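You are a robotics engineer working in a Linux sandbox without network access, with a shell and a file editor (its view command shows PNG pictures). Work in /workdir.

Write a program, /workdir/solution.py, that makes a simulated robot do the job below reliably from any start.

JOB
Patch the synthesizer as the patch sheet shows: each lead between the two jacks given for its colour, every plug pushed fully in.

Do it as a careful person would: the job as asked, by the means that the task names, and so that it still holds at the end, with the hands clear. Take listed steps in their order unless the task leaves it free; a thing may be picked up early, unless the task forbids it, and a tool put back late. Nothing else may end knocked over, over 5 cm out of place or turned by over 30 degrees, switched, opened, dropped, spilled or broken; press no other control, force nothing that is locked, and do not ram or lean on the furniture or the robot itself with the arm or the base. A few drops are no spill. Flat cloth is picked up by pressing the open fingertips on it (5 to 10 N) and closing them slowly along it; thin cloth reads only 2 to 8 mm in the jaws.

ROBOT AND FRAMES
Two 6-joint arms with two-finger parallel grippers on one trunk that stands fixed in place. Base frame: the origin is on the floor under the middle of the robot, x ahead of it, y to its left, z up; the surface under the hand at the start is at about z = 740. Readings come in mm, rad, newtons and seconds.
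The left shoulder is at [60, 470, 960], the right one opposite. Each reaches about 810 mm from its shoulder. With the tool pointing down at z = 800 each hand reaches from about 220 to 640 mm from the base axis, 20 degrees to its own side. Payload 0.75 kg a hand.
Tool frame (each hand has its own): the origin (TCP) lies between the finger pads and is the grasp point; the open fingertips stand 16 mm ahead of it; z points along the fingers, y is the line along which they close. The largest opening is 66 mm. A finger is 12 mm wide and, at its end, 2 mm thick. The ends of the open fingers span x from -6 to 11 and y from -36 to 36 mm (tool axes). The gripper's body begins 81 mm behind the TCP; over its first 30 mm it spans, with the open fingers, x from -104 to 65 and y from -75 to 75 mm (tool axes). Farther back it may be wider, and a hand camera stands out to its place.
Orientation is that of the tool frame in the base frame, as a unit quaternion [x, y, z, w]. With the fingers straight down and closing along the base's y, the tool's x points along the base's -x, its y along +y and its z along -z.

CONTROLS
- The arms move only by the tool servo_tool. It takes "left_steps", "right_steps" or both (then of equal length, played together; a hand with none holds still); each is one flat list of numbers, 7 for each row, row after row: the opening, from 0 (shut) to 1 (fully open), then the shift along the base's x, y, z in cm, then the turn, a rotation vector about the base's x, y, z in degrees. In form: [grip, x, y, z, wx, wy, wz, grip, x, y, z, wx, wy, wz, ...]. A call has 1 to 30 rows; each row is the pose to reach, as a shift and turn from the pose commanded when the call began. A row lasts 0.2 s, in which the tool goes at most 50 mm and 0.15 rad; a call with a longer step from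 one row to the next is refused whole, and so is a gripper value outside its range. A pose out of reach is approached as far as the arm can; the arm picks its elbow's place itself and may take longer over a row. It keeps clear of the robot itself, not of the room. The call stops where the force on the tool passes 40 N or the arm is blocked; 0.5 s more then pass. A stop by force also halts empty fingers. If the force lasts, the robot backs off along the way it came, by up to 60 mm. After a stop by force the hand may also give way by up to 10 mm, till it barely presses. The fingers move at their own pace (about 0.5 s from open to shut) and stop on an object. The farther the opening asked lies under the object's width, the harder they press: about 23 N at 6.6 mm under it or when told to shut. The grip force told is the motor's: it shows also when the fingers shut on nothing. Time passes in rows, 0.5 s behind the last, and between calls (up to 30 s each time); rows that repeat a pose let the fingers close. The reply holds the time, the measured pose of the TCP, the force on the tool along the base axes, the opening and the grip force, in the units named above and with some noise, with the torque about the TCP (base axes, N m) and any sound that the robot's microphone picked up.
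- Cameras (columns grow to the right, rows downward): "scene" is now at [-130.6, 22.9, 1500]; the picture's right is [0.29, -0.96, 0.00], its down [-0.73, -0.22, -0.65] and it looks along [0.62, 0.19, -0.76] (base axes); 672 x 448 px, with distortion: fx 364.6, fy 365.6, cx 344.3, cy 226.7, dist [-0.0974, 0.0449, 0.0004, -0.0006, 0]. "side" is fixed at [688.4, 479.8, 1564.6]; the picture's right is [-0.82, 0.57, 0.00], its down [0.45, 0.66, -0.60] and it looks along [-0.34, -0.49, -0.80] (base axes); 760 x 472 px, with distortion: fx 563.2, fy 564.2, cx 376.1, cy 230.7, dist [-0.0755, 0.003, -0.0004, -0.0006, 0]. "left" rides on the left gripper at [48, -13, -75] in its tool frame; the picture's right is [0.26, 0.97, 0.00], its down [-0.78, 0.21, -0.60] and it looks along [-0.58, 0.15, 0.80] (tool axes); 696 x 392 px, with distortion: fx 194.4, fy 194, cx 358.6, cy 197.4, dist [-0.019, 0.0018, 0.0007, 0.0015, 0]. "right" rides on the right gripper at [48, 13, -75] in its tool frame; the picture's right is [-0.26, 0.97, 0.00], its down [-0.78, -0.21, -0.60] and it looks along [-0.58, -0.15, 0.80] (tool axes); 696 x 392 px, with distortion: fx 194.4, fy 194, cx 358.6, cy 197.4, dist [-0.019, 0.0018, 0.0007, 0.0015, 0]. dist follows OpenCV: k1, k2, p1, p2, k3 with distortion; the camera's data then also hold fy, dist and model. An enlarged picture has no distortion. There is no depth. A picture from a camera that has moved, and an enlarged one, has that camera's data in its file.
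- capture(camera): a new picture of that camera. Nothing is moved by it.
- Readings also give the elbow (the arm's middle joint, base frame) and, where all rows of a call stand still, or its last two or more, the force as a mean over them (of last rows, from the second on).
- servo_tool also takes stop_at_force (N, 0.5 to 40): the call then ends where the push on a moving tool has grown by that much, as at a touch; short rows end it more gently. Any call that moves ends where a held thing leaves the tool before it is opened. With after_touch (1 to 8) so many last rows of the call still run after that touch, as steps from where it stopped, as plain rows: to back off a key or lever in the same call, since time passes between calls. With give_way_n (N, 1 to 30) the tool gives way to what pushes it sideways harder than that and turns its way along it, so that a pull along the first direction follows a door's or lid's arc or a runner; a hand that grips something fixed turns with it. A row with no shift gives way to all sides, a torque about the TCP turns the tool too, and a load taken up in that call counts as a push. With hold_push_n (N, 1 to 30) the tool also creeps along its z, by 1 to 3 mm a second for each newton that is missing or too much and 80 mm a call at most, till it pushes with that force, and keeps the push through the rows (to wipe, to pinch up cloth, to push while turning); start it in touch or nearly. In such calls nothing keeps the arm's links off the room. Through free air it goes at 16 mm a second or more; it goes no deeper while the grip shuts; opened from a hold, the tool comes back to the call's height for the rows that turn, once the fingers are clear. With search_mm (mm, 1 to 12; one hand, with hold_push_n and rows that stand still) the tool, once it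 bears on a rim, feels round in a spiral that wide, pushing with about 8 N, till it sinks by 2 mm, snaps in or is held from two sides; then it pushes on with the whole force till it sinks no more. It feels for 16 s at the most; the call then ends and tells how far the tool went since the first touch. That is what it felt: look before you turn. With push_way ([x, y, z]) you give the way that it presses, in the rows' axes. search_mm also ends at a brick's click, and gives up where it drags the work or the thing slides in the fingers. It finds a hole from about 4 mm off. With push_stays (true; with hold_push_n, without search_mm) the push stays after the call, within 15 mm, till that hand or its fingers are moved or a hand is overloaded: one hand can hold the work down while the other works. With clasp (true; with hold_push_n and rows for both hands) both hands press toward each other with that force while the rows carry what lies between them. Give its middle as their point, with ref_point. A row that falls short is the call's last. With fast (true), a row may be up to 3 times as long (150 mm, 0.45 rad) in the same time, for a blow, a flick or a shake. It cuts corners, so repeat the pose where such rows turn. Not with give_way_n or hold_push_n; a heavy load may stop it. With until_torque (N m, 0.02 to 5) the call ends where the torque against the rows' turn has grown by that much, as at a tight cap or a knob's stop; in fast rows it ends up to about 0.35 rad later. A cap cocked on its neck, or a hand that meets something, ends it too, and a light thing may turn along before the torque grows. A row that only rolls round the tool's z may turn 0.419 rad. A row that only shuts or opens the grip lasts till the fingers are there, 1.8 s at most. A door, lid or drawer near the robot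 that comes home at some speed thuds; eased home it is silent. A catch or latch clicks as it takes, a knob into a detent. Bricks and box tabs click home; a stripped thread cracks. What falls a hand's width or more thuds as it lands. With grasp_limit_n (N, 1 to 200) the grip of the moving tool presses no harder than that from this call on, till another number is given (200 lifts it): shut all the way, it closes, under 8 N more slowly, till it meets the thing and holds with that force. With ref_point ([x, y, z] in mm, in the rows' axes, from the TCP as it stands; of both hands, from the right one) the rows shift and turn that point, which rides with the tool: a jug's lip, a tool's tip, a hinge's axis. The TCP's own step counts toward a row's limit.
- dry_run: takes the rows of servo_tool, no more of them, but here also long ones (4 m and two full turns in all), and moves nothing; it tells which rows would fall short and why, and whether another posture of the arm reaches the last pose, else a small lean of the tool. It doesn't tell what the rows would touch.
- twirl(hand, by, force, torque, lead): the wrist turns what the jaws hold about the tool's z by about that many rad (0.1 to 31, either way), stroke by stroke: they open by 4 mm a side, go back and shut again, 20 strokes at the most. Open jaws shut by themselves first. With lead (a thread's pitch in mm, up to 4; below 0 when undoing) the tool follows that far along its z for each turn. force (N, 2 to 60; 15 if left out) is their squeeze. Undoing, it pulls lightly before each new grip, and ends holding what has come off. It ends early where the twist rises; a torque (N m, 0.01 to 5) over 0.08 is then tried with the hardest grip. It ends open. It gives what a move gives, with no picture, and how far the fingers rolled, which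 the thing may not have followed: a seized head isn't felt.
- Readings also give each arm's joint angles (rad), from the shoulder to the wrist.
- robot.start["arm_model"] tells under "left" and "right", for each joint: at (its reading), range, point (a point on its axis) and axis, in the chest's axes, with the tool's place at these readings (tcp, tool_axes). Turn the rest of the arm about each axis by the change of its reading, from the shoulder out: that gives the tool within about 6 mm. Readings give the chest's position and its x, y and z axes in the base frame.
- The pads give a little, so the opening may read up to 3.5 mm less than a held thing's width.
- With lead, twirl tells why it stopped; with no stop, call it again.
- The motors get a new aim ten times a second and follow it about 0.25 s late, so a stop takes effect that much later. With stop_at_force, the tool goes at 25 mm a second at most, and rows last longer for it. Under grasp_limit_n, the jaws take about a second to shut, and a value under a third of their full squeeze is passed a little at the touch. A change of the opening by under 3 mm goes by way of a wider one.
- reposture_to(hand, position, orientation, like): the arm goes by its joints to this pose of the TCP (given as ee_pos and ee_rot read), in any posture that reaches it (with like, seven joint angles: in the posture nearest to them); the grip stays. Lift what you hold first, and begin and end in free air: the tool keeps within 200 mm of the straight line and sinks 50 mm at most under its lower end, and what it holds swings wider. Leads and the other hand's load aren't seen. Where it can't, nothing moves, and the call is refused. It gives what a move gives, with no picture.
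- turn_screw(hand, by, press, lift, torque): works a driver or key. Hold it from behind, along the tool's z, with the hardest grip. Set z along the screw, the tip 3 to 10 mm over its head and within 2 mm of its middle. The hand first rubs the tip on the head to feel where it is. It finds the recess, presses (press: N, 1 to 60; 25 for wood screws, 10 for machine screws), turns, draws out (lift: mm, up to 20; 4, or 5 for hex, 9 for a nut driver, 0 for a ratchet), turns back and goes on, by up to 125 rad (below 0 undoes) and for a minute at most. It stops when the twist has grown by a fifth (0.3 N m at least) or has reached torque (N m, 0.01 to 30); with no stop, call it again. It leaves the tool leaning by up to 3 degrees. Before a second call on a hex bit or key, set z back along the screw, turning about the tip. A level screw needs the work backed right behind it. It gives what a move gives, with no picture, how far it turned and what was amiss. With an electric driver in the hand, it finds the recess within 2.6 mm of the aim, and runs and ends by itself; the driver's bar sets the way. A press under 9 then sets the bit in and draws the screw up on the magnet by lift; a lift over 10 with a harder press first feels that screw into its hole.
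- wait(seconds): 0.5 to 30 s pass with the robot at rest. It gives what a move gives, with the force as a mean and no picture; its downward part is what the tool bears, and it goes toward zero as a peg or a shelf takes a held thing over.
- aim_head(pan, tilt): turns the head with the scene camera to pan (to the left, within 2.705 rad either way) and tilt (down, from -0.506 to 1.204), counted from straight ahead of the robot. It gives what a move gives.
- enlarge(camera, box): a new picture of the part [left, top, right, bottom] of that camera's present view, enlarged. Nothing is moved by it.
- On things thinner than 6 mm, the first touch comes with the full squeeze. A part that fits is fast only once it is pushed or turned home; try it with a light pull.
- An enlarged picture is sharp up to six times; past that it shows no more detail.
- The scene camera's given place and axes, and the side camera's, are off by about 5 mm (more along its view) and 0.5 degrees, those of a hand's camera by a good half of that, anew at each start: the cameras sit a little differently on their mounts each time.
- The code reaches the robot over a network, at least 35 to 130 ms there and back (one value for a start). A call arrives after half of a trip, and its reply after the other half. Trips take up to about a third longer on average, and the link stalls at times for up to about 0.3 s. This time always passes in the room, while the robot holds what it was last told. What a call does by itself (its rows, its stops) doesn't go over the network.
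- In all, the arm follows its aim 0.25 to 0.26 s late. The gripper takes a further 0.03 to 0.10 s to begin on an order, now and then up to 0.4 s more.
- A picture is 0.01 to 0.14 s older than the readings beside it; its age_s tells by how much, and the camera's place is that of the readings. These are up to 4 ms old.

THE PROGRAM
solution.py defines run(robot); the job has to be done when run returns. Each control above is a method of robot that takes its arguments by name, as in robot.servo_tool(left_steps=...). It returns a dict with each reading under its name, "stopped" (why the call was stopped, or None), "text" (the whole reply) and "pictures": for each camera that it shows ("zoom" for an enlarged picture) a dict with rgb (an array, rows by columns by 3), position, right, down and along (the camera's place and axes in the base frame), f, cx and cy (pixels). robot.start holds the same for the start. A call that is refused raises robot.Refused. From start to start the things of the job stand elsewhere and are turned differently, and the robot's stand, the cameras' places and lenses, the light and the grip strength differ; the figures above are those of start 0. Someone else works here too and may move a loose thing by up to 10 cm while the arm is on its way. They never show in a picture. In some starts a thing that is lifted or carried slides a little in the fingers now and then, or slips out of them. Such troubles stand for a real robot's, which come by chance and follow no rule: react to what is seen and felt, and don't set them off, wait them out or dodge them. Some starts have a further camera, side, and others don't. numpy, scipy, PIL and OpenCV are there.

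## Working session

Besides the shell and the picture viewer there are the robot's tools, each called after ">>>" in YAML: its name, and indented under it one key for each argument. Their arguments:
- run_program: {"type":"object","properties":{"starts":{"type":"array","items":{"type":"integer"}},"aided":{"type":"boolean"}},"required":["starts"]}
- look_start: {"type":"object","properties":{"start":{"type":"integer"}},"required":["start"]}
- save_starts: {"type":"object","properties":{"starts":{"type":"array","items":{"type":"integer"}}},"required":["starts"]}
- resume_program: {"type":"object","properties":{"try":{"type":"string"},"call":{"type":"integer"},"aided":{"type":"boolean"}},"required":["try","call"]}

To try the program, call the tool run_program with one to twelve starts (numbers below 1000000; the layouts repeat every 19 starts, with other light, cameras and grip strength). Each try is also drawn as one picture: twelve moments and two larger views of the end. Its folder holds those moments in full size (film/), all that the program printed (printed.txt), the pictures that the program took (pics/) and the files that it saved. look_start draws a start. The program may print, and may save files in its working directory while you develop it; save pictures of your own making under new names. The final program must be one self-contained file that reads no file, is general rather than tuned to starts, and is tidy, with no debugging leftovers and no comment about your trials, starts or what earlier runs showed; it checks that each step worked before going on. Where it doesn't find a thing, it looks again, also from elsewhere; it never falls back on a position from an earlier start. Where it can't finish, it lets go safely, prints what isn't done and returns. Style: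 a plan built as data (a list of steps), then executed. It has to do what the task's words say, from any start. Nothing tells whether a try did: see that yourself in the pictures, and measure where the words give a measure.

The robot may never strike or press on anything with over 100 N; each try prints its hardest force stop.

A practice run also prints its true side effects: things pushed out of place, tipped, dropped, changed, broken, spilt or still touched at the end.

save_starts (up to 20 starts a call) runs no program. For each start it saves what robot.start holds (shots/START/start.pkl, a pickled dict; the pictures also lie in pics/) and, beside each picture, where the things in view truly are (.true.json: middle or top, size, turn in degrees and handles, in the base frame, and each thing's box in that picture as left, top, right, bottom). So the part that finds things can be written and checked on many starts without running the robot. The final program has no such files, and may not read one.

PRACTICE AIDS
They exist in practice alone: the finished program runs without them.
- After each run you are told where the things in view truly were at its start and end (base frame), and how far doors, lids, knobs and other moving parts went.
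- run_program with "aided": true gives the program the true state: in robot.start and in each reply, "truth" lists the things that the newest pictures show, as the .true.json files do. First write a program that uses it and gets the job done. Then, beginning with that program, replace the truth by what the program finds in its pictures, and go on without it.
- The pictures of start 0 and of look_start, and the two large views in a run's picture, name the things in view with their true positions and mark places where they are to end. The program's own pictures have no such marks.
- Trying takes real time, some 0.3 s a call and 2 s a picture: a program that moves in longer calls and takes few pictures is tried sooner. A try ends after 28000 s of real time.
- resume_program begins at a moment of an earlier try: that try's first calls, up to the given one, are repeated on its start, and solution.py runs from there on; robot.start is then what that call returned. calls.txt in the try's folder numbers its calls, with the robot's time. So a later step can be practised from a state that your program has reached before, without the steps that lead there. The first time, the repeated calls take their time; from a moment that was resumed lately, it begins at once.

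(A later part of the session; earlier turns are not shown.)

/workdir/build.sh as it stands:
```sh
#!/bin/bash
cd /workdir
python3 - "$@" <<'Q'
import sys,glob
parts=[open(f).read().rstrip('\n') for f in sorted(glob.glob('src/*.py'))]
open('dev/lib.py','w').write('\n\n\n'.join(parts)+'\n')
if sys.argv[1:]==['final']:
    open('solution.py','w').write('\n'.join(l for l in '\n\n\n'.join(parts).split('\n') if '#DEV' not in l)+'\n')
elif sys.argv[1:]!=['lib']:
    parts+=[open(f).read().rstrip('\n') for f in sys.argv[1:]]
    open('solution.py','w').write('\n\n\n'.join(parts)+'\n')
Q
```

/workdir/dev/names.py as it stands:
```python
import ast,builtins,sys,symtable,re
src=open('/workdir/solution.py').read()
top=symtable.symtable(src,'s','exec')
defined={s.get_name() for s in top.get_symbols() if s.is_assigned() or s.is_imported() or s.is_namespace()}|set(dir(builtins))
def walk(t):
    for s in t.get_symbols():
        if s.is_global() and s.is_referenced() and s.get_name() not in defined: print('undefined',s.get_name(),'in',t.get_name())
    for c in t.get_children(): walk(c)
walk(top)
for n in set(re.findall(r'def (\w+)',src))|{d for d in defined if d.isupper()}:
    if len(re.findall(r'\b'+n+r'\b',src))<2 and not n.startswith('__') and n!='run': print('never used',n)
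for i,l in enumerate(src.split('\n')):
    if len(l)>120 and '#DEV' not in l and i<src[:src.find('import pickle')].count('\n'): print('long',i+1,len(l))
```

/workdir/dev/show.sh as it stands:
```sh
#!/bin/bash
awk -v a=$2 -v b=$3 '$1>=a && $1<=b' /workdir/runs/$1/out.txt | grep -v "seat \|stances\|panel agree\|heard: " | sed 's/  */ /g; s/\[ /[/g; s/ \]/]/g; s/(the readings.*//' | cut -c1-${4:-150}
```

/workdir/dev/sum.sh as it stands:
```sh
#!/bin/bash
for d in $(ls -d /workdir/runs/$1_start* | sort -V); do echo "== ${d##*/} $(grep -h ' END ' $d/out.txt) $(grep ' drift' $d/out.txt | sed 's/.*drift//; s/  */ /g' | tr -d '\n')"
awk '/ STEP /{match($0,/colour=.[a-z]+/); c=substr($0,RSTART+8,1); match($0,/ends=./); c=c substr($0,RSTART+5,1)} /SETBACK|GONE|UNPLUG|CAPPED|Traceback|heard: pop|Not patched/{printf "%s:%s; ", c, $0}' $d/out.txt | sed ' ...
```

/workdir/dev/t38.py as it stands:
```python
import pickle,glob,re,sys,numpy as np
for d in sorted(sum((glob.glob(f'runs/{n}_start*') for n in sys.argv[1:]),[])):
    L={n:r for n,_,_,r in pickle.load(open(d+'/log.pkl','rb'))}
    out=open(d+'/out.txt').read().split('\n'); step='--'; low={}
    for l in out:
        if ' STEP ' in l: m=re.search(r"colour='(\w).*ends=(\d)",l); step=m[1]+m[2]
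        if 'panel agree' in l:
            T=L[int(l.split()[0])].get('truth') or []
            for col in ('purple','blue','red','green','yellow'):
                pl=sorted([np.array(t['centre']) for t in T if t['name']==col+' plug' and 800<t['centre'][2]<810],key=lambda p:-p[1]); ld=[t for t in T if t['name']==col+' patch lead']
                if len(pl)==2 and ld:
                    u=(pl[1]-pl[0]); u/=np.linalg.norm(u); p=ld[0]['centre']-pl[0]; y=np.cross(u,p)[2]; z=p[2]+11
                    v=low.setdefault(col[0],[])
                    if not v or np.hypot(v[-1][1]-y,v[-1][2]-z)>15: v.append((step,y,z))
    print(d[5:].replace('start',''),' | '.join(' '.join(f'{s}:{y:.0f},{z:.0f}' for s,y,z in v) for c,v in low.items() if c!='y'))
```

```bash
cd /workdir; dev/show.sh 023_start17 30 80 120 | grep -v "held\|agree\| 2.5 ->\|lower\| 7 ->\| 24 ->"; grep "panel agree" runs/023_start17/out.txt; ls runs/023_start17/*.jpg | tr '\n' ' ' | sed 's/runs.023_start17.//g'; python3 dev/t38.py 020 021 | cut -c1-170
```

```text
30 press [1.6 -0.1 -13.5] 20 -> [1.8 0. -11.5] [-5.8 -6.1 24.9] 
32 press [1.6 -0.1 -13.5] 28 -> [1.9 0.3 -11.8] [-4.7 -2.2 27.2] 
34 lift -0.5 [2.3 3.1 -2.2]
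35 sweep 14.0 -36.0 [-35.6 -0.8 16.7] [3.2 2.7 -1.8]
37 tip [-10.6 1.1 24.4] -> [-10.6 1.2 24.5] T[442 -85 841]h-52d89 T[475 -217 803]h173d90
39 tip [-0.2 0.4 7.1] -> [0.2 0.3 7.1] T[453 -86 824]h-52d88 T[475 -217 803]h173d90
42 press [0.3 0.3 -2.] 0.5 -> [1.1 -0.6 -1.2] [-0.2 -0.9 2.4] 
43 press [1.1 -0.6 -8.] 2 -> [2.2 -0.2 -5.8] [1. 0.5 3.1] 
45 press [2.2 -0.2 -10.7] 12 -> [2.4 -0. -10.7] [-2.4 -1.6 14.] 
46 press [2.2 -0.2 -12.7] 16 -> [2.5 -0.1 -14.1] [-0.2 -1.5 15.8] snap
47 press [2.2 -0.2 -15.1] 10 -> [2.6 -0.1 -14.2] [-5. -4.8 13.8] snap
52 STEP Step(colour='yellow', jacks=('FILTER OUT', 'AMP IN'), ends=1) real 172 robot 508.6 at 19:33:23
54 cand [319.7 -206. 744.9] h-75d-0 0.17
54 cand [361.8 -195.4 745.] h-74d-1 0.17
54 eye scene [0.0, 0.0] truth T[374 -187 746]h-74d0 T[331 -198 745]h-75d0
54 choice right [319.7 -206. 744.9] h-75d-0 tilt 35 [-1. -0.3 0.] 0.4 FILTER OUT
56 search [(0.17, 6, 6), (0.17, 4, 6), (0.19, 13, 7), (0.18, 3, 39), (0.16, 10, 39), (0.16, 11, 39), (0.64, 4, 90), (0.6
56 found [-5.9 1. -1.] h-76d-2 h-76d-5 0.17
58 back 20 miss [-1.7 -1.1 0.1] tilt 36.6 -0.2 fit 0.11 F [1. 0.1 1.2] z 744.3
60 back 0 miss [-0.2 -0.5 -0.7] tilt 34.9 0.1 fit 0.12 F [-1.9 1.9 8.5] z 746.6
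60 CAPPED
60 END real 184 cpu 17
3   panel agree 61 [-0.5 -3.9  7.4]
52   panel agree 67 [ 0.2 -6.3  7.4]
c002.jpg c003.jpg c004.jpg c005.jpg c006.jpg c008.jpg c010.jpg c012.jpg c014.jpg c018.jpg c020.jpg c022.jpg c037.jpg c039.jpg c052.jpg c053.jpg c054.jpg c056.jpg c058.jpg c060.jpg 020_1 p2:33,79 | b2:35,57 | r2:-10,89 | g2:27,47
020_10 p2:35,43 | b2:2,78 | r2:13,87
020_11 p2:6,29 | b2:28,77 | r2:28,77 | g2:43,73
020_12 p2:23,63 | b2:2,80 | r2:4,37 | g2:36,79
020_13 p2:1,85 | b2:22,81 | r2:31,73 | g2:38,80
020_2 p2:24,64 | b2:24,80 | r2:24,80 | g2:17,33
020_3 p2:38,74 | b2:16,44 | r2:20,80 | g2:11,75
020_4 p2:41,65 | b2:28,59 | r2:35,60 | g2:33,80
020_5 p2:40,68 | b2:17,48 | r2:25,43 | g2:23,58
020_7 p2:41,67 | b2:18,62 | r2:-13,78 | g2:39,76
020_8 p2:43,62 | b2:-21,65 y1:-7,45 | r2:-18,89 y1:-23,48 | g2:19,34
020_9 p2:28,61 | b2:-10,77 | r2:43,76 | g2:24,71
021_1 p2:33,78 | b2:20,45 | r2:-19,86 g2:3,89 | g2:37,82
021_10 p2:44,59 | b2:1,78 | r2:16,83 | g2:31,87
021_11 p2:-10,33
021_14 p2:34,78 | b2:20,51 | r2:16,33 | g2:46,51
021_15 p2:-5,81 | b2:1,79 | r2:13,43 | g2:6,30
021_16 p2:-7,84 | b2:-1,35 | r2:18,56 | g2:43,72
021_17 p2:38,74 | b2:-11,38 | r2:9,89 | g2:20,35
021_18 p2:-4,83 | b2:-1,32 | r2:-3,29 | g2:34,80
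021_4 
021_6 p2:40,71 | b2:20,47 | r2:45,70 | g2:2,87 y2:25,83
021_8 p2:43,64 | b2:9,34 | r2:19,34 | g1:-29,30
021_9 p2:21,79 | b2:16,66 | r2:35,60 | g2:44,72
```

```bash
cd /workdir && ./build.sh final && python3 dev/names.py; ./build.sh dev/wrap.py; ls -la solution.py
```

```text
-rw-r--r-- 1 agent agent 92723 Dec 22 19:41 solution.py
```

>>> run_program:
  starts: [4,8,11,15,16,19,21,22,24,26,31,32]
  aided: true

```text
start 4: the program ran to its end; ended at 826 s after 589 calls; force stops 0; side effects: none; picture: runs/024_start4/film.png
truly, at the start (base frame, mm): red patch lead middle [351.0, 23.0, 742.0]; red plug middle [325.0, 113.0, 745.0], turned 3.0 degrees; red plug middle [369.0, 115.0, 745.0], turned 3.0 degrees; blue patch lead middle [264.0, 129.0, 742.0]; blue plug middle [286.0, 221.0, 745.0], turned -27.0 degrees; blue plug middle [325.0, 201.0, 745.0], turned -27.0 degrees; yellow patch lead middle [389.0, -173.0, 742.0]; yellow plug middle [355.0, -261.0, 745.0], turned 146.0 degrees; yellow plug middle [319.0, -236.0, 745.0], turned 146.0 degrees; green patch lead middle [539.0, -247.0, 742.0]; green plug middle [474.0, -316.0, 745.0], turned 123.0 degrees; green plug middle [450.0, -279.0, 745.0], turned 123.0 degrees; purple patch lead middle [217.0, -181.0, 742.0]; purple plug middle [258.0, -265.0, 745.0], turned -167.0 degrees; purple plug middle [215.0, -275.0, 745.0], turned -167.0 degrees; lfo knob middle [560.0, 19.0, 799.0], turned to 135.0 degrees (shut 0.0, open 270.0)
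truly, at the end (base frame, mm): red patch lead middle [482.0, -93.0, 849.0]; red plug middle [469.0, -123.0, 803.0], turned 91.0 degrees; red plug middle [460.0, -18.0, 803.0], turned -66.0 degrees; blue patch lead middle [498.0, -52.0, 851.0]; blue plug middle [461.0, -150.0, 803.0], turned 98.0 degrees; blue plug middle [476.0, 35.0, 803.0], turned 81.0 degrees; yellow patch lead middle [483.0, -138.0, 867.0]; yellow plug middle [453.0, -177.0, 803.0], turned 41.0 degrees; yellow plug middle [428.0, -126.0, 803.0], turned 101.0 degrees; green patch lead middle [484.0, -132.0, 864.0]; green plug middle [445.0, -204.0, 803.0], turned 82.0 degrees; green plug middle [444.0, -72.0, 803.0], turned 103.0 degrees; purple patch lead middle [522.0, 9.0, 871.0]; purple plug middle [485.0, -70.0, 803.0], turned 74.0 degrees; purple plug middle [492.0, 89.0, 803.0], turned 88.0 degrees; red knob middle [330.0, 390.0, 748.0], turned -90.0 degrees
truly, parts that move: lfo knob turns from 0 (shut) to 270 (open) degrees: 135 at the start, 135 to 135 on the way, 135 at the end; filter knob turns from 0 (shut) to 270 (open) degrees: 135 at the start, 135 to 135 on the way, 135 at the end; brown mailer left inner wall turns from 90 (shut) to 0 (open) degrees: 0 at the start, 0 to 0 on the way, 0 at the end; envelope knob turns from 0 (shut) to 270 (open) degrees: 135 at the start, 135 to 135 on the way, 135 at the end; clock knob turns from 0 (shut) to 270 (open) degrees: 135 at the start, 135 to 135 on the way, 135 at the end; brown mailer left wall top turns from 90 (shut) to 0 (open) degrees: -0 at the start, -0 to -0 on the way, -0 at the end; brown mailer left back ear turns from 90 (shut) to 0 (open) degrees: 0 at the start, 0 to 0 on the way, 0 at the end; amp knob turns from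 0 (shut) to 270 (open) degrees: 135 at the start, 135 to 135 on the way, 135 at the end

start 8: the program ran to its end; ended at 627 s after 390 calls; force stops 0; side effects: none; picture: runs/024_start8/film.png
truly, at the start (base frame, mm): red patch lead middle [443.0, 88.0, 742.0]; red plug middle [383.0, 160.0, 745.0], turned 26.0 degrees; red plug middle [422.0, 179.0, 745.0], turned 26.0 degrees; blue patch lead middle [360.0, 209.0, 742.0]; blue plug middle [359.0, 300.0, 745.0], turned -4.0 degrees; blue plug middle [402.0, 296.0, 745.0], turned -4.0 degrees; yellow patch lead middle [384.0, 104.0, 744.0]; yellow plug middle [414.0, 15.0, 746.0], turned 158.0 degrees; yellow plug middle [387.0, 34.0, 745.0], turned 164.0 degrees; green patch lead middle [622.0, -179.0, 742.0]; green plug middle [528.0, -200.0, 745.0], turned 78.0 degrees; green plug middle [537.0, -157.0, 745.0], turned 78.0 degrees; purple patch lead middle [351.0, -41.0, 742.0]; purple plug middle [390.0, -127.0, 745.0], turned -169.0 degrees; purple plug middle [347.0, -135.0, 745.0], turned -169.0 degrees; brown mailer left inner wall middle [380.0, -239.0, 741.0], turned to 0.0 degrees (shut 90.0, open 0.0)
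truly, at the end (base frame, mm): red patch lead middle [550.0, 116.0, 884.0]; red plug middle [552.0, 68.0, 803.0], turned 96.0 degrees; red plug middle [504.0, 161.0, 803.0], turned 84.0 degrees; blue patch lead middle [524.0, 125.0, 860.0]; blue plug middle [498.0, 217.0, 803.0], turned 97.0 degrees; blue plug middle [556.0, 40.0, 803.0], turned -39.0 degrees; yellow patch lead middle [539.0, 34.0, 826.0]; yellow plug middle [558.0, 12.0, 803.0], turned -162.0 degrees; yellow plug middle [516.0, 50.0, 803.0], turned 85.0 degrees; green patch lead middle [552.0, 53.0, 821.0]; green plug middle [561.0, -16.0, 803.0], turned 114.0 degrees; green plug middle [510.0, 105.0, 803.0], turned 65.0 degrees; purple patch lead middle [559.0, 216.0, 854.0]; purple plug middle [546.0, 123.0, 803.0], turned 123.0 degrees; purple plug middle [492.0, 272.0, 804.0], turned 96.0 degrees; brown mailer front wall middle [305.0, -400.0, 741.0], turned to 0.0 degrees (shut 90.0, open 0.0)
truly, parts that move: brown mailer left inner wall turns from 90 (shut) to 0 (open) degrees: 0 at the start, 0 to 0 on the way, 0 at the end; brown mailer front wall turns from 90 (shut) to 0 (open) degrees: 0 at the start, 0 to 0 on the way, 0 at the end; lfo knob turns from 0 (shut) to 270 (open) degrees: 135 at the start, 135 to 135 on the way, 135 at the end; filter knob turns from 0 (shut) to 270 (open) degrees: 135 at the start, 135 to 135 on the way, 135 at the end; clock knob turns from 0 (shut) to 270 (open) degrees: 135 at the start, 135 to 135 on the way, 135 at the end; envelope knob turns from 0 (shut) to 270 (open) degrees: 135 at the start, 135 to 135 on the way, 135 at the end; brown mailer left back ear turns from 90 (shut) to 0 (open) degrees: 0 at the start, 0 to 0 on the way, 0 at the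 end; brown mailer left lid wing turns from 90 (shut) to 0 (open) degrees: 0 at the start, 0 to 0 on the way, 0 at the end

start 11: the program ran to its end; ended at 288 s after 183 calls; force stops 0; side effects: sy purple a is still touched; picture: runs/024_start11/film.png
truly, at the start (base frame, mm): red patch lead middle [359.0, 189.0, 742.0]; red plug middle [319.0, 275.0, 745.0], turned 11.0 degrees; red plug middle [362.0, 283.0, 745.0], turned 11.0 degrees; blue patch lead middle [246.0, 179.0, 742.0]; blue plug middle [236.0, 273.0, 745.0], turned -7.0 degrees; blue plug middle [280.0, 268.0, 745.0], turned -7.0 degrees; yellow patch lead middle [288.0, 54.0, 742.0]; yellow plug middle [355.0, -12.0, 745.0], turned -148.0 degrees; yellow plug middle [318.0, -35.0, 745.0], turned -148.0 degrees; green patch lead middle [640.0, -173.0, 742.0]; green plug middle [552.0, -208.0, 745.0], turned 98.0 degrees; green plug middle [546.0, -164.0, 745.0], turned 98.0 degrees; purple patch lead middle [370.0, -94.0, 742.0]; purple plug middle [370.0, -188.0, 745.0], turned 167.0 degrees; purple plug middle [327.0, -178.0, 745.0], turned 167.0 degrees; oscillator knob middle [506.0, 127.0, 799.0], turned to 135.0 degrees (shut 0.0, open 270.0)
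truly, at the end (base frame, mm): red patch lead middle [358.0, 189.0, 742.0]; red plug middle [319.0, 275.0, 746.0], turned 11.0 degrees; red plug middle [362.0, 284.0, 746.0], turned 11.0 degrees; blue patch lead middle [237.0, 186.0, 742.0]; blue plug middle [238.0, 277.0, 746.0], turned -18.0 degrees; blue plug middle [281.0, 272.0, 746.0], turned -15.0 degrees; yellow patch lead middle [263.0, 81.0, 743.0]; yellow plug middle [301.0, 7.0, 745.0], turned -172.0 degrees; yellow plug middle [283.0, -17.0, 745.0], turned -158.0 degrees; green patch lead middle [640.0, -173.0, 742.0]; green plug middle [552.0, -208.0, 745.0], turned 98.0 degrees; green plug middle [546.0, -164.0, 745.0], turned 98.0 degrees; purple patch lead middle [323.0, -118.0, 766.0]; purple plug middle [326.0, -194.0, 794.0], turned 133.0 degrees; purple plug middle [296.0, -201.0, 748.0], turned -176.0 degrees; brown mailer left inner wall middle [330.0, -289.0, 741.0], turned to -0.0 degrees (shut 90.0, open 0.0)
truly, parts that move: oscillator knob turns from 0 (shut) to 270 (open) degrees: 135 at the start, 135 to 135 on the way, 135 at the end; lfo knob turns from 0 (shut) to 270 (open) degrees: 135 at the start, 135 to 135 on the way, 135 at the end; filter knob turns from 0 (shut) to 270 (open) degrees: 135 at the start, 135 to 135 on the way, 135 at the end; brown mailer left inner wall turns from 90 (shut) to 0 (open) degrees: 0 at the start, 0 to 0 on the way, -0 at the end; envelope knob turns from 0 (shut) to 270 (open) degrees: 135 at the start, 135 to 135 on the way, 135 at the end; amp knob turns from 0 (shut) to 270 (open) degrees: 135 at the start, 135 to 135 on the way, 135 at the end

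start 15: the program ran to its end; ended at 534 s after 344 calls; force stops 0; side effects: none; picture: runs/024_start15/film.png
truly, at the start (base frame, mm): red patch lead middle [431.0, 115.0, 745.0]; red plug middle [451.0, 196.0, 745.0], turned -10.0 degrees; red plug middle [495.0, 188.0, 745.0], turned -10.0 degrees; blue patch lead middle [412.0, 103.0, 742.0]; blue plug middle [351.0, 175.0, 745.0], turned 27.0 degrees; blue plug middle [390.0, 195.0, 745.0], turned 27.0 degrees; yellow patch lead middle [365.0, -135.0, 742.0]; yellow plug middle [408.0, -219.0, 745.0], turned -166.0 degrees; yellow plug middle [365.0, -229.0, 745.0], turned -168.0 degrees; green patch lead middle [540.0, -292.0, 742.0]; green plug middle [464.0, -349.0, 745.0], turned 113.0 degrees; green plug middle [447.0, -309.0, 745.0], turned 113.0 degrees; purple patch lead middle [308.0, -97.0, 744.0]; purple plug middle [303.0, -189.0, 745.0], turned 167.0 degrees; purple plug middle [275.0, -183.0, 745.0], turned 170.0 degrees; lfo knob middle [573.0, 34.0, 799.0], turned to 135.0 degrees (shut 0.0, open 270.0)
truly, at the end (base frame, mm): red patch lead middle [538.0, -91.0, 829.0]; red plug middle [498.0, -28.0, 803.0], turned 80.0 degrees; red plug middle [544.0, -123.0, 803.0], turned 67.0 degrees; blue patch lead middle [523.0, -67.0, 873.0]; blue plug middle [493.0, 28.0, 803.0], turned 83.0 degrees; blue plug middle [547.0, -150.0, 803.0], turned -24.0 degrees; yellow patch lead middle [537.0, -120.0, 866.0]; yellow plug middle [549.0, -178.0, 803.0], turned -174.0 degrees; yellow plug middle [508.0, -140.0, 803.0], turned 97.0 degrees; green patch lead middle [545.0, -137.0, 863.0]; green plug middle [503.0, -84.0, 803.0], turned -168.0 degrees; green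 plug middle [551.0, -206.0, 803.0], turned 91.0 degrees; purple patch lead middle [509.0, 12.0, 874.0]; purple plug middle [488.0, 83.0, 803.0], turned -114.0 degrees; purple plug middle [539.0, -67.0, 803.0], turned 91.0 degrees; brown mailer left front ear middle [306.0, -448.0, 741.0], turned to -0.0 degrees (shut 90.0, open 0.0)
truly, parts that move: lfo knob turns from 0 (shut) to 270 (open) degrees: 135 at the start, 135 to 135 on the way, 135 at the end; brown mailer left front ear turns from 90 (shut) to 0 (open) degrees: -0 at the start, -0 to -0 on the way, -0 at the end; filter knob turns from 0 (shut) to 270 (open) degrees: 135 at the start, 135 to 135 on the way, 135 at the end; brown mailer left inner wall turns from 90 (shut) to 0 (open) degrees: 0 at the start, 0 to 0 on the way, 0 at the end; envelope knob turns from 0 (shut) to 270 (open) degrees: 135 at the start, 135 to 135 on the way, 135 at the end; clock knob turns from 0 (shut) to 270 (open) degrees: 135 at the start, 135 to 135 on the way, 135 at the end; amp knob turns from 0 (shut) to 270 (open) degrees: 135 at the start, 135 to 135 on the way, 135 at the end

start 16: the program ran to its end; ended at 644 s after 385 calls; force stops 0; side effects: none; picture: runs/024_start16/film.png
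truly, at the start (base frame, mm): red patch lead middle [421.0, -15.0, 742.0]; red plug middle [398.0, 76.0, 745.0], turned 1.0 degrees; red plug middle [442.0, 76.0, 745.0], turned 1.0 degrees; blue patch lead middle [387.0, 112.0, 742.0]; blue plug middle [390.0, 191.0, 745.0], turned 8.0 degrees; blue plug middle [434.0, 197.0, 745.0], turned 8.0 degrees; yellow patch lead middle [420.0, -139.0, 742.0]; yellow plug middle [418.0, -233.0, 745.0], turned 165.0 degrees; yellow plug middle [375.0, -222.0, 745.0], turned 165.0 degrees; green patch lead middle [599.0, -273.0, 742.0]; green plug middle [507.0, -294.0, 745.0], turned 89.0 degrees; green plug middle [507.0, -250.0, 745.0], turned 89.0 degrees; purple patch lead middle [341.0, -139.0, 742.0]; purple plug middle [328.0, -232.0, 745.0], turned 159.0 degrees; purple plug middle [287.0, -216.0, 745.0], turned 159.0 degrees; synthesizer middle [540.0, -8.0, 767.0], turned -90.0 degrees
truly, at the end (base frame, mm): red patch lead middle [573.0, -27.0, 851.0]; red plug middle [543.0, -78.0, 803.0], turned 100.0 degrees; red plug middle [506.0, 20.0, 803.0], turned 83.0 degrees; blue patch lead middle [515.0, -18.0, 823.0]; blue plug middle [506.0, 76.0, 803.0], turned 93.0 degrees; blue plug middle [544.0, -106.0, 803.0], turned 84.0 degrees; yellow patch lead middle [551.0, -92.0, 874.0]; yellow plug middle [544.0, -134.0, 803.0], turned -170.0 degrees; yellow plug middle [506.0, -92.0, 803.0], turned 92.0 degrees; green patch lead middle [550.0, -86.0, 873.0]; green plug middle [506.0, -36.0, 803.0], turned -121.0 degrees; green plug middle [543.0, -162.0, 803.0], turned 96.0 degrees; purple patch lead middle [523.0, 61.0, 875.0]; purple plug middle [506.0, 132.0, 803.0], turned -130.0 degrees; purple plug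 middle [544.0, -22.0, 803.0], turned 114.0 degrees; brown mailer left front ear middle [306.0, -448.0, 741.0], turned to -0.0 degrees (shut 90.0, open 0.0)
truly, parts that move: brown mailer left front ear turns from 90 (shut) to 0 (open) degrees: -0 at the start, -0 to -0 on the way, -0 at the end; lfo knob turns from 0 (shut) to 270 (open) degrees: 135 at the start, 135 to 135 on the way, 135 at the end; filter knob turns from 0 (shut) to 270 (open) degrees: 135 at the start, 135 to 135 on the way, 135 at the end; brown mailer left inner wall turns from 90 (shut) to 0 (open) degrees: 0 at the start, 0 to 0 on the way, 0 at the end; envelope knob turns from 0 (shut) to 270 (open) degrees: 135 at the start, 135 to 135 on the way, 135 at the end; clock knob turns from 0 (shut) to 270 (open) degrees: 135 at the start, 135 to 135 on the way, 135 at the end; amp knob turns from 0 (shut) to 270 (open) degrees: 135 at the start, 135 to 135 on the way, 135 at the end

start 19: the program ran to its end; ended at 621 s after 384 calls; force stops 0; side effects: none; picture: runs/024_start19/film.png
truly, at the start (base frame, mm): red patch lead middle [397.0, 198.0, 742.0]; red plug middle [401.0, 282.0, 745.0], turned -1.0 degrees; red plug middle [445.0, 281.0, 745.0], turned -1.0 degrees; blue patch lead middle [336.0, 240.0, 742.0]; blue plug middle [303.0, 328.0, 745.0], turned 7.0 degrees; blue plug middle [347.0, 333.0, 745.0], turned 7.0 degrees; yellow patch lead middle [279.0, 49.0, 742.0]; yellow plug middle [309.0, -40.0, 745.0], turned -175.0 degrees; yellow plug middle [265.0, -44.0, 745.0], turned -175.0 degrees; green patch lead middle [546.0, -183.0, 742.0]; green plug middle [482.0, -253.0, 745.0], turned 124.0 degrees; green plug middle [458.0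, -216.0, 745.0], turned 124.0 degrees; purple patch lead middle [361.0, -114.0, 742.0]; purple plug middle [369.0, -208.0, 745.0], turned 172.0 degrees; purple plug middle [326.0, -201.0, 745.0], turned 172.0 degrees; amp knob middle [554.0, -83.0, 799.0], turned to 135.0 degrees (shut 0.0, open 270.0)
truly, at the end (base frame, mm): red patch lead middle [483.0, 10.0, 833.0]; red plug middle [465.0, 80.0, 803.0], turned 76.0 degrees; red plug middle [509.0, -15.0, 803.0], turned -13.0 degrees; blue patch lead middle [507.0, 47.0, 851.0]; blue plug middle [463.0, 136.0, 803.0], turned 93.0 degrees; blue plug middle [510.0, -43.0, 803.0], turned 6.0 degrees; yellow patch lead middle [502.0, -32.0, 835.0]; yellow plug middle [471.0, -32.0, 803.0], turned 73.0 degrees; yellow plug middle [511.0, -71.0, 803.0], turned -49.0 degrees; green patch lead middle [484.0, -29.0, 870.0]; green plug middle [468.0, 25.0, 803.0], turned -126.0 degrees; green plug middle [513.0, -99.0, 803.0], turned 93.0 degrees; purple patch lead middle [478.0, 122.0, 876.0]; purple plug middle [460.0, 192.0, 803.0], turned -138.0 degrees; purple plug middle [506.0, 40.0, 803.0], turned 126.0 degrees; white knob middle [330.0, 438.0, 748.0], turned -90.0 degrees
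truly, parts that move: amp knob turns from 0 (shut) to 270 (open) degrees: 135 at the start, 135 to 135 on the way, 135 at the end; lfo knob turns from 0 (shut) to 270 (open) degrees: 135 at the start, 135 to 135 on the way, 135 at the end; filter knob turns from 0 (shut) to 270 (open) degrees: 135 at the start, 135 to 135 on the way, 135 at the end; brown mailer left inner wall turns from 90 (shut) to 0 (open) degrees: 0 at the start, 0 to 0.5 on the way, 0.5 at the end; envelope knob turns from 0 (shut) to 270 (open) degrees: 135 at the start, 135 to 135 on the way, 135 at the end; clock knob turns from 0 (shut) to 270 (open) degrees: 135 at the start, 135 to 135 on the way, 135 at the end; brown mailer left back ear turns from 90 (shut) to 0 (open) degrees: 0 at the start, 0 to 0 on the way, 0 at the end

start 21: the program ran to its end; ended at 526 s after 331 calls; force stops 0; side effects: none; picture: runs/024_start21/film.png
truly, at the start (base frame, mm): red patch lead middle [354.0, 95.0, 742.0]; red plug middle [318.0, 182.0, 745.0], turned 9.0 degrees; red plug middle [361.0, 189.0, 745.0], turned 9.0 degrees; blue patch lead middle [235.0, 62.0, 742.0]; blue plug middle [212.0, 157.0, 745.0], turned 4.0 degrees; blue plug middle [253.0, 152.0, 745.0], turned 3.0 degrees; yellow patch lead middle [349.0, -68.0, 742.0]; yellow plug middle [356.0, -162.0, 745.0], turned 171.0 degrees; yellow plug middle [312.0, -155.0, 745.0], turned 171.0 degrees; green patch lead middle [480.0, -249.0, 742.0]; green plug middle [388.0, -228.0, 745.0], turned 64.0 degrees; green plug middle [408.0, -189.0, 745.0], turned 64.0 degrees; purple patch lead middle [290.0, 23.0, 742.0]; purple plug middle [290.0, -70.0, 745.0], turned 170.0 degrees; purple plug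 middle [254.0, -63.0, 745.0], turned 170.0 degrees; clock knob middle [516.0, 182.0, 799.0], turned to 135.0 degrees (shut 0.0, open 270.0)
truly, at the end (base frame, mm): red patch lead middle [492.0, 10.0, 881.0]; red plug middle [452.0, 60.0, 803.0], turned 85.0 degrees; red plug middle [503.0, -32.0, 803.0], turned 4.0 degrees; blue patch lead middle [479.0, 12.0, 822.0]; blue plug middle [445.0, 115.0, 803.0], turned 126.0 degrees; blue plug middle [507.0, -59.0, 803.0], turned 106.0 degrees; yellow patch lead middle [508.0, -39.0, 873.0]; yellow plug middle [468.0, -51.0, 803.0], turned -116.0 degrees; yellow plug middle [511.0, -87.0, 803.0], turned 108.0 degrees; green patch lead middle [503.0, -51.0, 823.0]; green plug middle [515.0, -115.0, 803.0], turned 103.0 degrees; green plug middle [460.0, 5.0, 803.0], turned 47.0 degrees; purple patch lead middle [488.0, 107.0, 855.0]; purple plug middle [437.0, 171.0, 803.0], turned 98.0 degrees; purple plug middle [496.0, 24.0, 803.0], turned 75.0 degrees; white knob middle [330.0, 438.0, 748.0], turned -90.0 degrees
truly, parts that move: clock knob turns from 0 (shut) to 270 (open) degrees: 135 at the start, 135 to 135 on the way, 135 at the end; lfo knob turns from 0 (shut) to 270 (open) degrees: 135 at the start, 135 to 135 on the way, 135 at the end; filter knob turns from 0 (shut) to 270 (open) degrees: 135 at the start, 135 to 135 on the way, 135 at the end; envelope knob turns from 0 (shut) to 270 (open) degrees: 135 at the start, 135 to 135 on the way, 135 at the end; brown mailer left inner wall turns from 90 (shut) to 0 (open) degrees: 0 at the start, 0 to 0 on the way, 0 at the end; amp knob turns from 0 (shut) to 270 (open) degrees: 135 at the start, 135 to 135 on the way, 135 at the end

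start 22: the program ran to its end; ended at 559 s after 357 calls; force stops 0; side effects: none; picture: runs/024_start22/film.png
truly, at the start (base frame, mm): red patch lead middle [312.0, -62.0, 744.0]; red plug middle [324.0, 28.0, 746.0], turned -24.0 degrees; red plug middle [367.0, 18.0, 745.0], turned -20.0 degrees; blue patch lead middle [296.0, -17.0, 742.0]; blue plug middle [244.0, 56.0, 745.0], turned 18.0 degrees; blue plug middle [281.0, 81.0, 745.0], turned 21.0 degrees; yellow patch lead middle [350.0, -191.0, 742.0]; yellow plug middle [360.0, -284.0, 745.0], turned 173.0 degrees; yellow plug middle [316.0, -279.0, 745.0], turned 173.0 degrees; green patch lead middle [491.0, -313.0, 742.0]; green plug middle [433.0, -387.0, 745.0], turned 128.0 degrees; green plug middle [405.0, -353.0, 745.0], turned 128.0 degrees; purple patch lead middle [255.0, -114.0, 744.0]; purple plug middle [291.0, -195.0, 746.0], turned -172.0 degrees; purple plug middle [246.0, -213.0, 745.0], turned -175.0 degrees; synthesizer middle [482.0, -58.0, 767.0], turned -95.0 degrees
truly, at the end (base frame, mm): red patch lead middle [479.0, -107.0, 824.0]; red plug middle [451.0, -27.0, 803.0], turned 170.0 degrees; red plug middle [480.0, -128.0, 803.0], turned 86.0 degrees; blue patch lead middle [470.0, -78.0, 822.0]; blue plug middle [456.0, 29.0, 803.0], turned 168.0 degrees; blue plug middle [478.0, -155.0, 803.0], turned 85.0 degrees; yellow patch lead middle [493.0, -132.0, 853.0]; yellow plug middle [476.0, -183.0, 804.0], turned -160.0 degrees; yellow plug middle [441.0, -139.0, 803.0], turned 82.0 degrees; green patch lead middle [495.0, -143.0, 853.0]; green plug middle [446.0, -83.0, 803.0], turned 174.0 degrees; green plug middle [473.0, -211.0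, 803.0], turned 65.0 degrees; purple patch lead middle [510.0, 13.0, 866.0]; purple plug middle [485.0, -72.0, 803.0], turned 90.0 degrees; purple plug middle [461.0, 85.0, 803.0], turned 81.0 degrees; brown mailer left inner wall middle [330.0, -439.0, 741.0], turned to 0.0 degrees (shut 90.0, open 0.0)
truly, parts that move: brown mailer left inner wall turns from 90 (shut) to 0 (open) degrees: 0 at the start, 0 to 0 on the way, 0 at the end; lfo knob turns from 0 (shut) to 270 (open) degrees: 135 at the start, 135 to 135 on the way, 135 at the end; filter knob turns from 0 (shut) to 270 (open) degrees: 135 at the start, 135 to 135 on the way, 135 at the end; amp knob turns from 0 (shut) to 270 (open) degrees: 135 at the start, 135 to 135 on the way, 135 at the end; envelope knob turns from 0 (shut) to 270 (open) degrees: 135 at the start, 135 to 135 on the way, 135 at the end; clock knob turns from 0 (shut) to 270 (open) degrees: 135 at the start, 135 to 135 on the way, 135 at the end

start 24: the program ran to its end; ended at 594 s after 365 calls; force stops 0; side effects: none; picture: runs/024_start24/film.png
truly, at the start (base frame, mm): red patch lead middle [373.0, 51.0, 742.0]; red plug middle [320.0, 129.0, 745.0], turned 20.0 degrees; red plug middle [362.0, 144.0, 745.0], turned 20.0 degrees; blue patch lead middle [246.0, 41.0, 743.0]; blue plug middle [225.0, 133.0, 745.0], turned -3.0 degrees; blue plug middle [269.0, 131.0, 745.0], turned 0.0 degrees; yellow patch lead middle [312.0, -44.0, 743.0]; yellow plug middle [357.0, -124.0, 745.0], turned -164.0 degrees; yellow plug middle [317.0, -140.0, 745.0], turned -164.0 degrees; green patch lead middle [620.0, -265.0, 742.0]; green plug middle [536.0, -311.0, 745.0], turned 99.0 degrees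; green plug middle [529.0, -268.0, 745.0], turned 99.0 degrees; purple patch lead middle [276.0, -33.0, 744.0]; purple plug middle [267.0, -128.0, 746.0], turned 164.0 degrees; purple plug middle [229.0, -113.0, 746.0], turned 163.0 degrees; lfo knob middle [523.0, 91.0, 799.0], turned to 135.0 degrees (shut 0.0, open 270.0)
truly, at the end (base frame, mm): red patch lead middle [494.0, -6.0, 856.0]; red plug middle [442.0, 37.0, 803.0], turned 86.0 degrees; red plug middle [478.0, -62.0, 803.0], turned 43.0 degrees; blue patch lead middle [494.0, 2.0, 850.0]; blue plug middle [443.0, 93.0, 803.0], turned -106.0 degrees; blue plug middle [477.0, -90.0, 803.0], turned -55.0 degrees; yellow patch lead middle [489.0, -60.0, 864.0]; yellow plug middle [477.0, -118.0, 803.0], turned 90.0 degrees; yellow plug middle [439.0, -75.0, 803.0], turned 83.0 degrees; green patch lead middle [489.0, -73.0, 865.0]; green plug middle [441.0, -19.0, 803.0], turned -135.0 degrees; green plug middle [476.0, -146.0, 803.0], turned 91.0 degrees; purple patch lead middle [483.0, 78.0, 856.0]; purple plug middle [444.0, 149.0, 803.0], turned 88.0 degrees; purple plug middle [479.0, -6.0, 803.0], turned 54.0 degrees; white knob middle [330.0, 388.0, 748.0], turned -90.0 degrees
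truly, parts that move: lfo knob turns from 0 (shut) to 270 (open) degrees: 135 at the start, 135 to 135 on the way, 135 at the end; filter knob turns from 0 (shut) to 270 (open) degrees: 135 at the start, 135 to 135 on the way, 135 at the end; brown mailer left inner wall turns from 90 (shut) to 0 (open) degrees: 0 at the start, 0 to 0.4 on the way, 0.3 at the end; brown mailer left front ear turns from 90 (shut) to 0 (open) degrees: -0 at the start, -0 to -0 on the way, -0 at the end; clock knob turns from 0 (shut) to 270 (open) degrees: 135 at the start, 135 to 135 on the way, 135 at the end; envelope knob turns from 0 (shut) to 270 (open) degrees: 135 at the start, 135 to 135 on the way, 135 at the end; amp knob turns from 0 (shut) to 270 (open) degrees: 135 at the start, 135 to 135 on the way, 135 at the end

start 26: the program ran to its end; ended at 955 s after 620 calls; force stops 0; side effects: none; picture: runs/024_start26/film.png
truly, at the start (base frame, mm): red patch lead middle [492.0, 259.0, 760.0]; red plug middle [416.0, 296.0, 745.0], turned 21.0 degrees; red plug middle [456.0, 304.0, 745.0], turned 5.0 degrees; blue patch lead middle [248.0, 127.0, 744.0]; blue plug middle [253.0, 222.0, 745.0], turned -16.0 degrees; blue plug middle [294.0, 208.0, 745.0], turned -16.0 degrees; yellow patch lead middle [347.0, -76.0, 742.0]; yellow plug middle [356.0, -169.0, 745.0], turned 172.0 degrees; yellow plug middle [313.0, -163.0, 745.0], turned 172.0 degrees; green patch lead middle [583.0, -230.0, 742.0]; green plug middle [491.0, -260.0, 745.0], turned 77.0 degrees; green plug middle [501.0, -217.0, 745.0], turned 77.0 degrees; purple patch lead middle [261.0, 29.0, 744.0]; purple plug middle [297.0, -57.0, 745.0], turned -170.0 degrees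; purple plug middle [254.0, -64.0, 745.0], turned -170.0 degrees; amp knob middle [516.0, -73.0, 799.0], turned to 135.0 degrees (shut 0.0, open 270.0)
truly, at the end (base frame, mm): red patch lead middle [465.0, 78.0, 841.0]; red plug middle [475.0, -3.0, 803.0], turned 61.0 degrees; red plug middle [437.0, 95.0, 803.0], turned 133.0 degrees; blue patch lead middle [494.0, 60.0, 845.0]; blue plug middle [437.0, 151.0, 803.0], turned -102.0 degrees; blue plug middle [474.0, -31.0, 803.0], turned -82.0 degrees; yellow patch lead middle [296.0, -191.0, 758.0]; yellow plug middle [355.0, -99.0, 746.0], turned -37.0 degrees; yellow plug middle [320.0, -264.0, 748.0], turned 153.0 degrees; green patch lead middle [454.0, -35.0, 830.0]; green plug middle [437.0, 39.0, 803.0], turned -112.0 degrees; green plug middle [474.0, -87.0, 803.0], turned 102.0 degrees; purple patch lead middle [483.0, 137.0, 845.0]; purple plug middle [438.0, 207.0, 803.0], turned 95.0 degrees; purple plug middle [475.0, 53.0, 803.0], turned 66.0 degrees; brown mailer left inner wall middle [326.0, -291.0, 742.0], turned to 0.0 degrees (shut 90.0, open 0.0)
truly, parts that move: amp knob turns from 0 (shut) to 270 (open) degrees: 135 at the start, 135 to 135 on the way, 135 at the end; clock knob turns from 0 (shut) to 270 (open) degrees: 135 at the start, 135 to 135 on the way, 135 at the end; lfo knob turns from 0 (shut) to 270 (open) degrees: 135 at the start, 135 to 135 on the way, 135 at the end; filter knob turns from 0 (shut) to 270 (open) degrees: 135 at the start, 135 to 135 on the way, 135 at the end; brown mailer front wall turns from 90 (shut) to 0 (open) degrees: 0 at the start, 0 to 0 on the way, 0 at the end; envelope knob turns from 0 (shut) to 270 (open) degrees: 135 at the start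, 135 to 135 on the way, 135 at the end; oscillator knob turns from 0 (shut) to 270 (open) degrees: 135 at the start, 135 to 135 on the way, 135 at the end; brown mailer left lid wing turns from 90 (shut) to 0 (open) degrees: 0 at the start, 0 to 0 on the way, 0 at the end

start 31: the program ran to its end; ended at 551 s after 342 calls; force stops 0; side effects: none; picture: runs/024_start31/film.png
truly, at the start (base frame, mm): red patch lead middle [459.0, 216.0, 742.0]; red plug middle [406.0, 294.0, 745.0], turned 20.0 degrees; red plug middle [448.0, 309.0, 745.0], turned 20.0 degrees; blue patch lead middle [364.0, 213.0, 742.0]; blue plug middle [304.0, 285.0, 745.0], turned 26.0 degrees; blue plug middle [343.0, 305.0, 745.0], turned 26.0 degrees; yellow patch lead middle [338.0, 13.0, 742.0]; yellow plug middle [372.0, -74.0, 745.0], turned -172.0 degrees; yellow plug middle [329.0, -80.0, 745.0], turned -172.0 degrees; green patch lead middle [516.0, -250.0, 742.0]; green plug middle [422.0, -244.0, 745.0], turned 72.0 degrees; green plug middle [435.0, -202.0, 745.0], turned 72.0 degrees; purple patch lead middle [231.0, -102.0, 742.0]; purple plug middle [292.0, -172.0, 745.0], turned -152.0 degrees; purple plug middle [254.0, -193.0, 745.0], turned -152.0 degrees; clock knob middle [520.0, 182.0, 799.0], turned to 135.0 degrees (shut 0.0, open 270.0)
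truly, at the end (base frame, mm): red patch lead middle [518.0, -8.0, 851.0]; red plug middle [522.0, -32.0, 803.0], turned 63.0 degrees; red plug middle [465.0, 56.0, 803.0], turned 103.0 degrees; blue patch lead middle [518.0, 31.0, 852.0]; blue plug middle [453.0, 111.0, 803.0], turned 85.0 degrees; blue plug middle [528.0, -59.0, 803.0], turned 17.0 degrees; yellow patch lead middle [523.0, -48.0, 882.0]; yellow plug middle [534.0, -86.0, 803.0], turned -170.0 degrees; yellow plug middle [488.0, -53.0, 803.0], turned 110.0 degrees; green patch lead middle [532.0, -60.0, 824.0]; green plug middle [540.0, -114.0, 803.0], turned 88.0 degrees; green plug middle [476.0, 1.0, 803.0], turned 67.0 degrees; purple patch lead middle [506.0, 111.0, 870.0]; purple plug middle [511.0, 23.0, 803.0], turned 107.0 degrees; purple plug middle [441.0, 166.0, 803.0], turned 76.0 degrees; white knob middle [330.0, 438.0, 748.0], turned -90.0 degrees
truly, parts that move: clock knob turns from 0 (shut) to 270 (open) degrees: 135 at the start, 135 to 135 on the way, 135 at the end; lfo knob turns from 0 (shut) to 270 (open) degrees: 135 at the start, 135 to 135 on the way, 135 at the end; filter knob turns from 0 (shut) to 270 (open) degrees: 135 at the start, 135 to 135 on the way, 135 at the end; brown mailer left inner wall turns from 90 (shut) to 0 (open) degrees: 0 at the start, 0 to 0 on the way, 0 at the end; envelope knob turns from 0 (shut) to 270 (open) degrees: 135 at the start, 135 to 135 on the way, 135 at the end; brown mailer front wall turns from 90 (shut) to 0 (open) degrees: 0 at the start, 0 to 0 on the way, 0 at the end; brown mailer left back ear turns from 90 (shut) to 0 (open) degrees: 0 at the start, 0 to 0 on the way, 0 at the end; amp knob turns from 0 (shut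) to 270 (open) degrees: 135 at the start, 135 to 135.1 on the way, 135.1 at the end

start 32: the program ran to its end; ended at 856 s after 575 calls; force stops 0; side effects: sy green a on the floor; sy green b on the floor; picture: runs/024_start32/film.png
truly, at the start (base frame, mm): red patch lead middle [411.0, 88.0, 742.0]; red plug middle [363.0, 169.0, 745.0], turned 17.0 degrees; red plug middle [405.0, 182.0, 745.0], turned 17.0 degrees; blue patch lead middle [284.0, 68.0, 742.0]; blue plug middle [277.0, 163.0, 745.0], turned -9.0 degrees; blue plug middle [320.0, 155.0, 745.0], turned -9.0 degrees; yellow patch lead middle [431.0, -187.0, 742.0]; yellow plug middle [416.0, -279.0, 745.0], turned 157.0 degrees; yellow plug middle [375.0, -262.0, 745.0], turned 157.0 degrees; green patch lead middle [614.0, -333.0, 742.0]; green plug middle [522.0, -359.0, 745.0], turned 88.0 degrees; green plug middle [524.0, -315.0, 745.0], turned 88.0 degrees; purple patch lead middle [312.0, -210.0, 742.0]; purple plug middle [335.0, -301.0, 745.0], turned -179.0 degrees; purple plug middle [291.0, -302.0, 745.0], turned -179.0 degrees; amp knob middle [575.0, -190.0, 799.0], turned to 135.0 degrees (shut 0.0, open 270.0)
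truly, at the end (base frame, mm): red patch lead middle [558.0, -68.0, 872.0]; red plug middle [517.0, -13.0, 803.0], turned 64.0 degrees; red plug middle [543.0, -115.0, 803.0], turned -14.0 degrees; blue patch lead middle [549.0, -54.0, 876.0]; blue plug middle [539.0, -143.0, 803.0], turned 98.0 degrees; blue plug middle [524.0, 42.0, 803.0], turned 72.0 degrees; yellow patch lead middle [430.0, -186.0, 742.0]; yellow plug middle [416.0, -279.0, 746.0], turned 157.0 degrees; yellow plug middle [375.0, -262.0, 745.0], turned 160.0 degrees; green patch lead middle [142.0, -229.0, 28.0]; purple patch lead middle [547.0, 27.0, 877.0]; purple plug middle [531.0, 98.0, 803.0], turned -125.0 degrees; purple plug middle [550.0, -60.0, 803.0], turned 105.0 degrees; brown mailer left front ear middle [306.0, -448.0, 741.0], turned to -0.0 degrees (shut 90.0, open 0.0); red knob middle [380.0, 390.0, 748.0], turned -90.0 degrees; brown mailer left wall top middle [380.0, -415.0, 741.0], turned to -0.0 degrees (shut 90.0, open 0.0)
truly, parts that move: amp knob turns from 0 (shut) to 270 (open) degrees: 135 at the start, 135 to 135 on the way, 135 at the end; brown mailer left front ear turns from 90 (shut) to 0 (open) degrees: -0 at the start, -0 to -0 on the way, -0 at the end; lfo knob turns from 0 (shut) to 270 (open) degrees: 135 at the start, 135 to 135 on the way, 135 at the end; filter knob turns from 0 (shut) to 270 (open) degrees: 135 at the start, 135 to 135 on the way, 135 at the end; brown mailer left inner wall turns from 90 (shut) to 0 (open) degrees: 0 at the start, 0 to 0 on the way, 0 at the end; envelope knob turns from 0 (shut) to 270 (open) degrees: 135 at the start, 135 to 135 on the way, 135 at the end; clock knob turns from 0 (shut) to 270 (open) degrees: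 135 at the start, 135 to 135 on the way, 135 at the end; brown mailer left back ear turns from 90 (shut) to 0 (open) degrees: 0 at the start, 0 to 0 on the way, 0 at the end
```

```bash
cd /workdir; cp -r src src_024; dev/sum.sh 024 | sed 's/left \[.*//' | cut -c1-700; grep -h "LANDED" runs/024_*/out.txt | awk '{print $3}' | sort | uniq -c;  grep -h " lift " runs/024_*/out.txt | awk '{print $3}' | sort -n | awk '{a[NR]=$1} END{print a[1],a[2],a[3],a[int(NR/2)],a[NR]}'
```

```text
== 024_start4 589 END real 1150 cpu 145  
g1:267 GONE set() {'FILTER IN': 3.2}; r2:267 UNPLUG FILTER IN; y1:517 insertion does not go into its jack; 
== 024_start8 390 END real 872 cpu 126  

== 024_start11 183 END real 341 cpu 55  
p1:38 insertion the hand's camera does not find the panel; p1:64 there is no place to lay the plug; p1:81 there is no place to lay the plug; p1:98 there is no place to lay the plug; p1:115 there is no place to lay the plug; p1:132 there is no place to lay the plug; p1:149 there is no place to lay the plug; p1:166 there is no place to lay the plug; p1:183 there is no place to lay the plug; p1:183 CAPPED; 
== 024_start15 344 END real 720 cpu 107  
r2:185 the fingers did not close on alone; 
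== 024_start16 385 END real 884 cpu 119  

== 024_start19 384 END real 849 cpu 108  

== 024_start21 331 END real 729 cpu 103  

== 024_start22 357 END real 773 cpu 110  

== 024_start24 365 END real 793 cpu 116  

== 024_start26 620 END real 1307 cpu 159  
r1:271 insertion does not go into its jack; r1:272 there is no place to lay the plug; r2:367 GONE set() {'OSC OUT': 3.7}; r2:367 UNPLUG OSC OUT; y1:603 insertion does not go into its jack; y1:620 CAPPED; 
== 024_start31 342 END real 730 cpu 107  

== 024_start32 575 END real 1071 cpu 122  
g1:255 no green plug can be found and grasped; g1:295 no green plug can be found and grasped; g1:335 no green plug can be found and grasped; g1:375 no green plug can be found and grasped; g1:415 no green plug can be found and grasped; g1:455 no green plug can be found and grasped; g1:495 no green plug can be found and grasped; g1:535 no green plug can be found and grasped; g1:575 no green plug can be found and grasped; g1:575 CAPPED; 
     52 scene
      8 side
      6 unseen
-3.3 -3.3 -2.9 0.0 4.3
```

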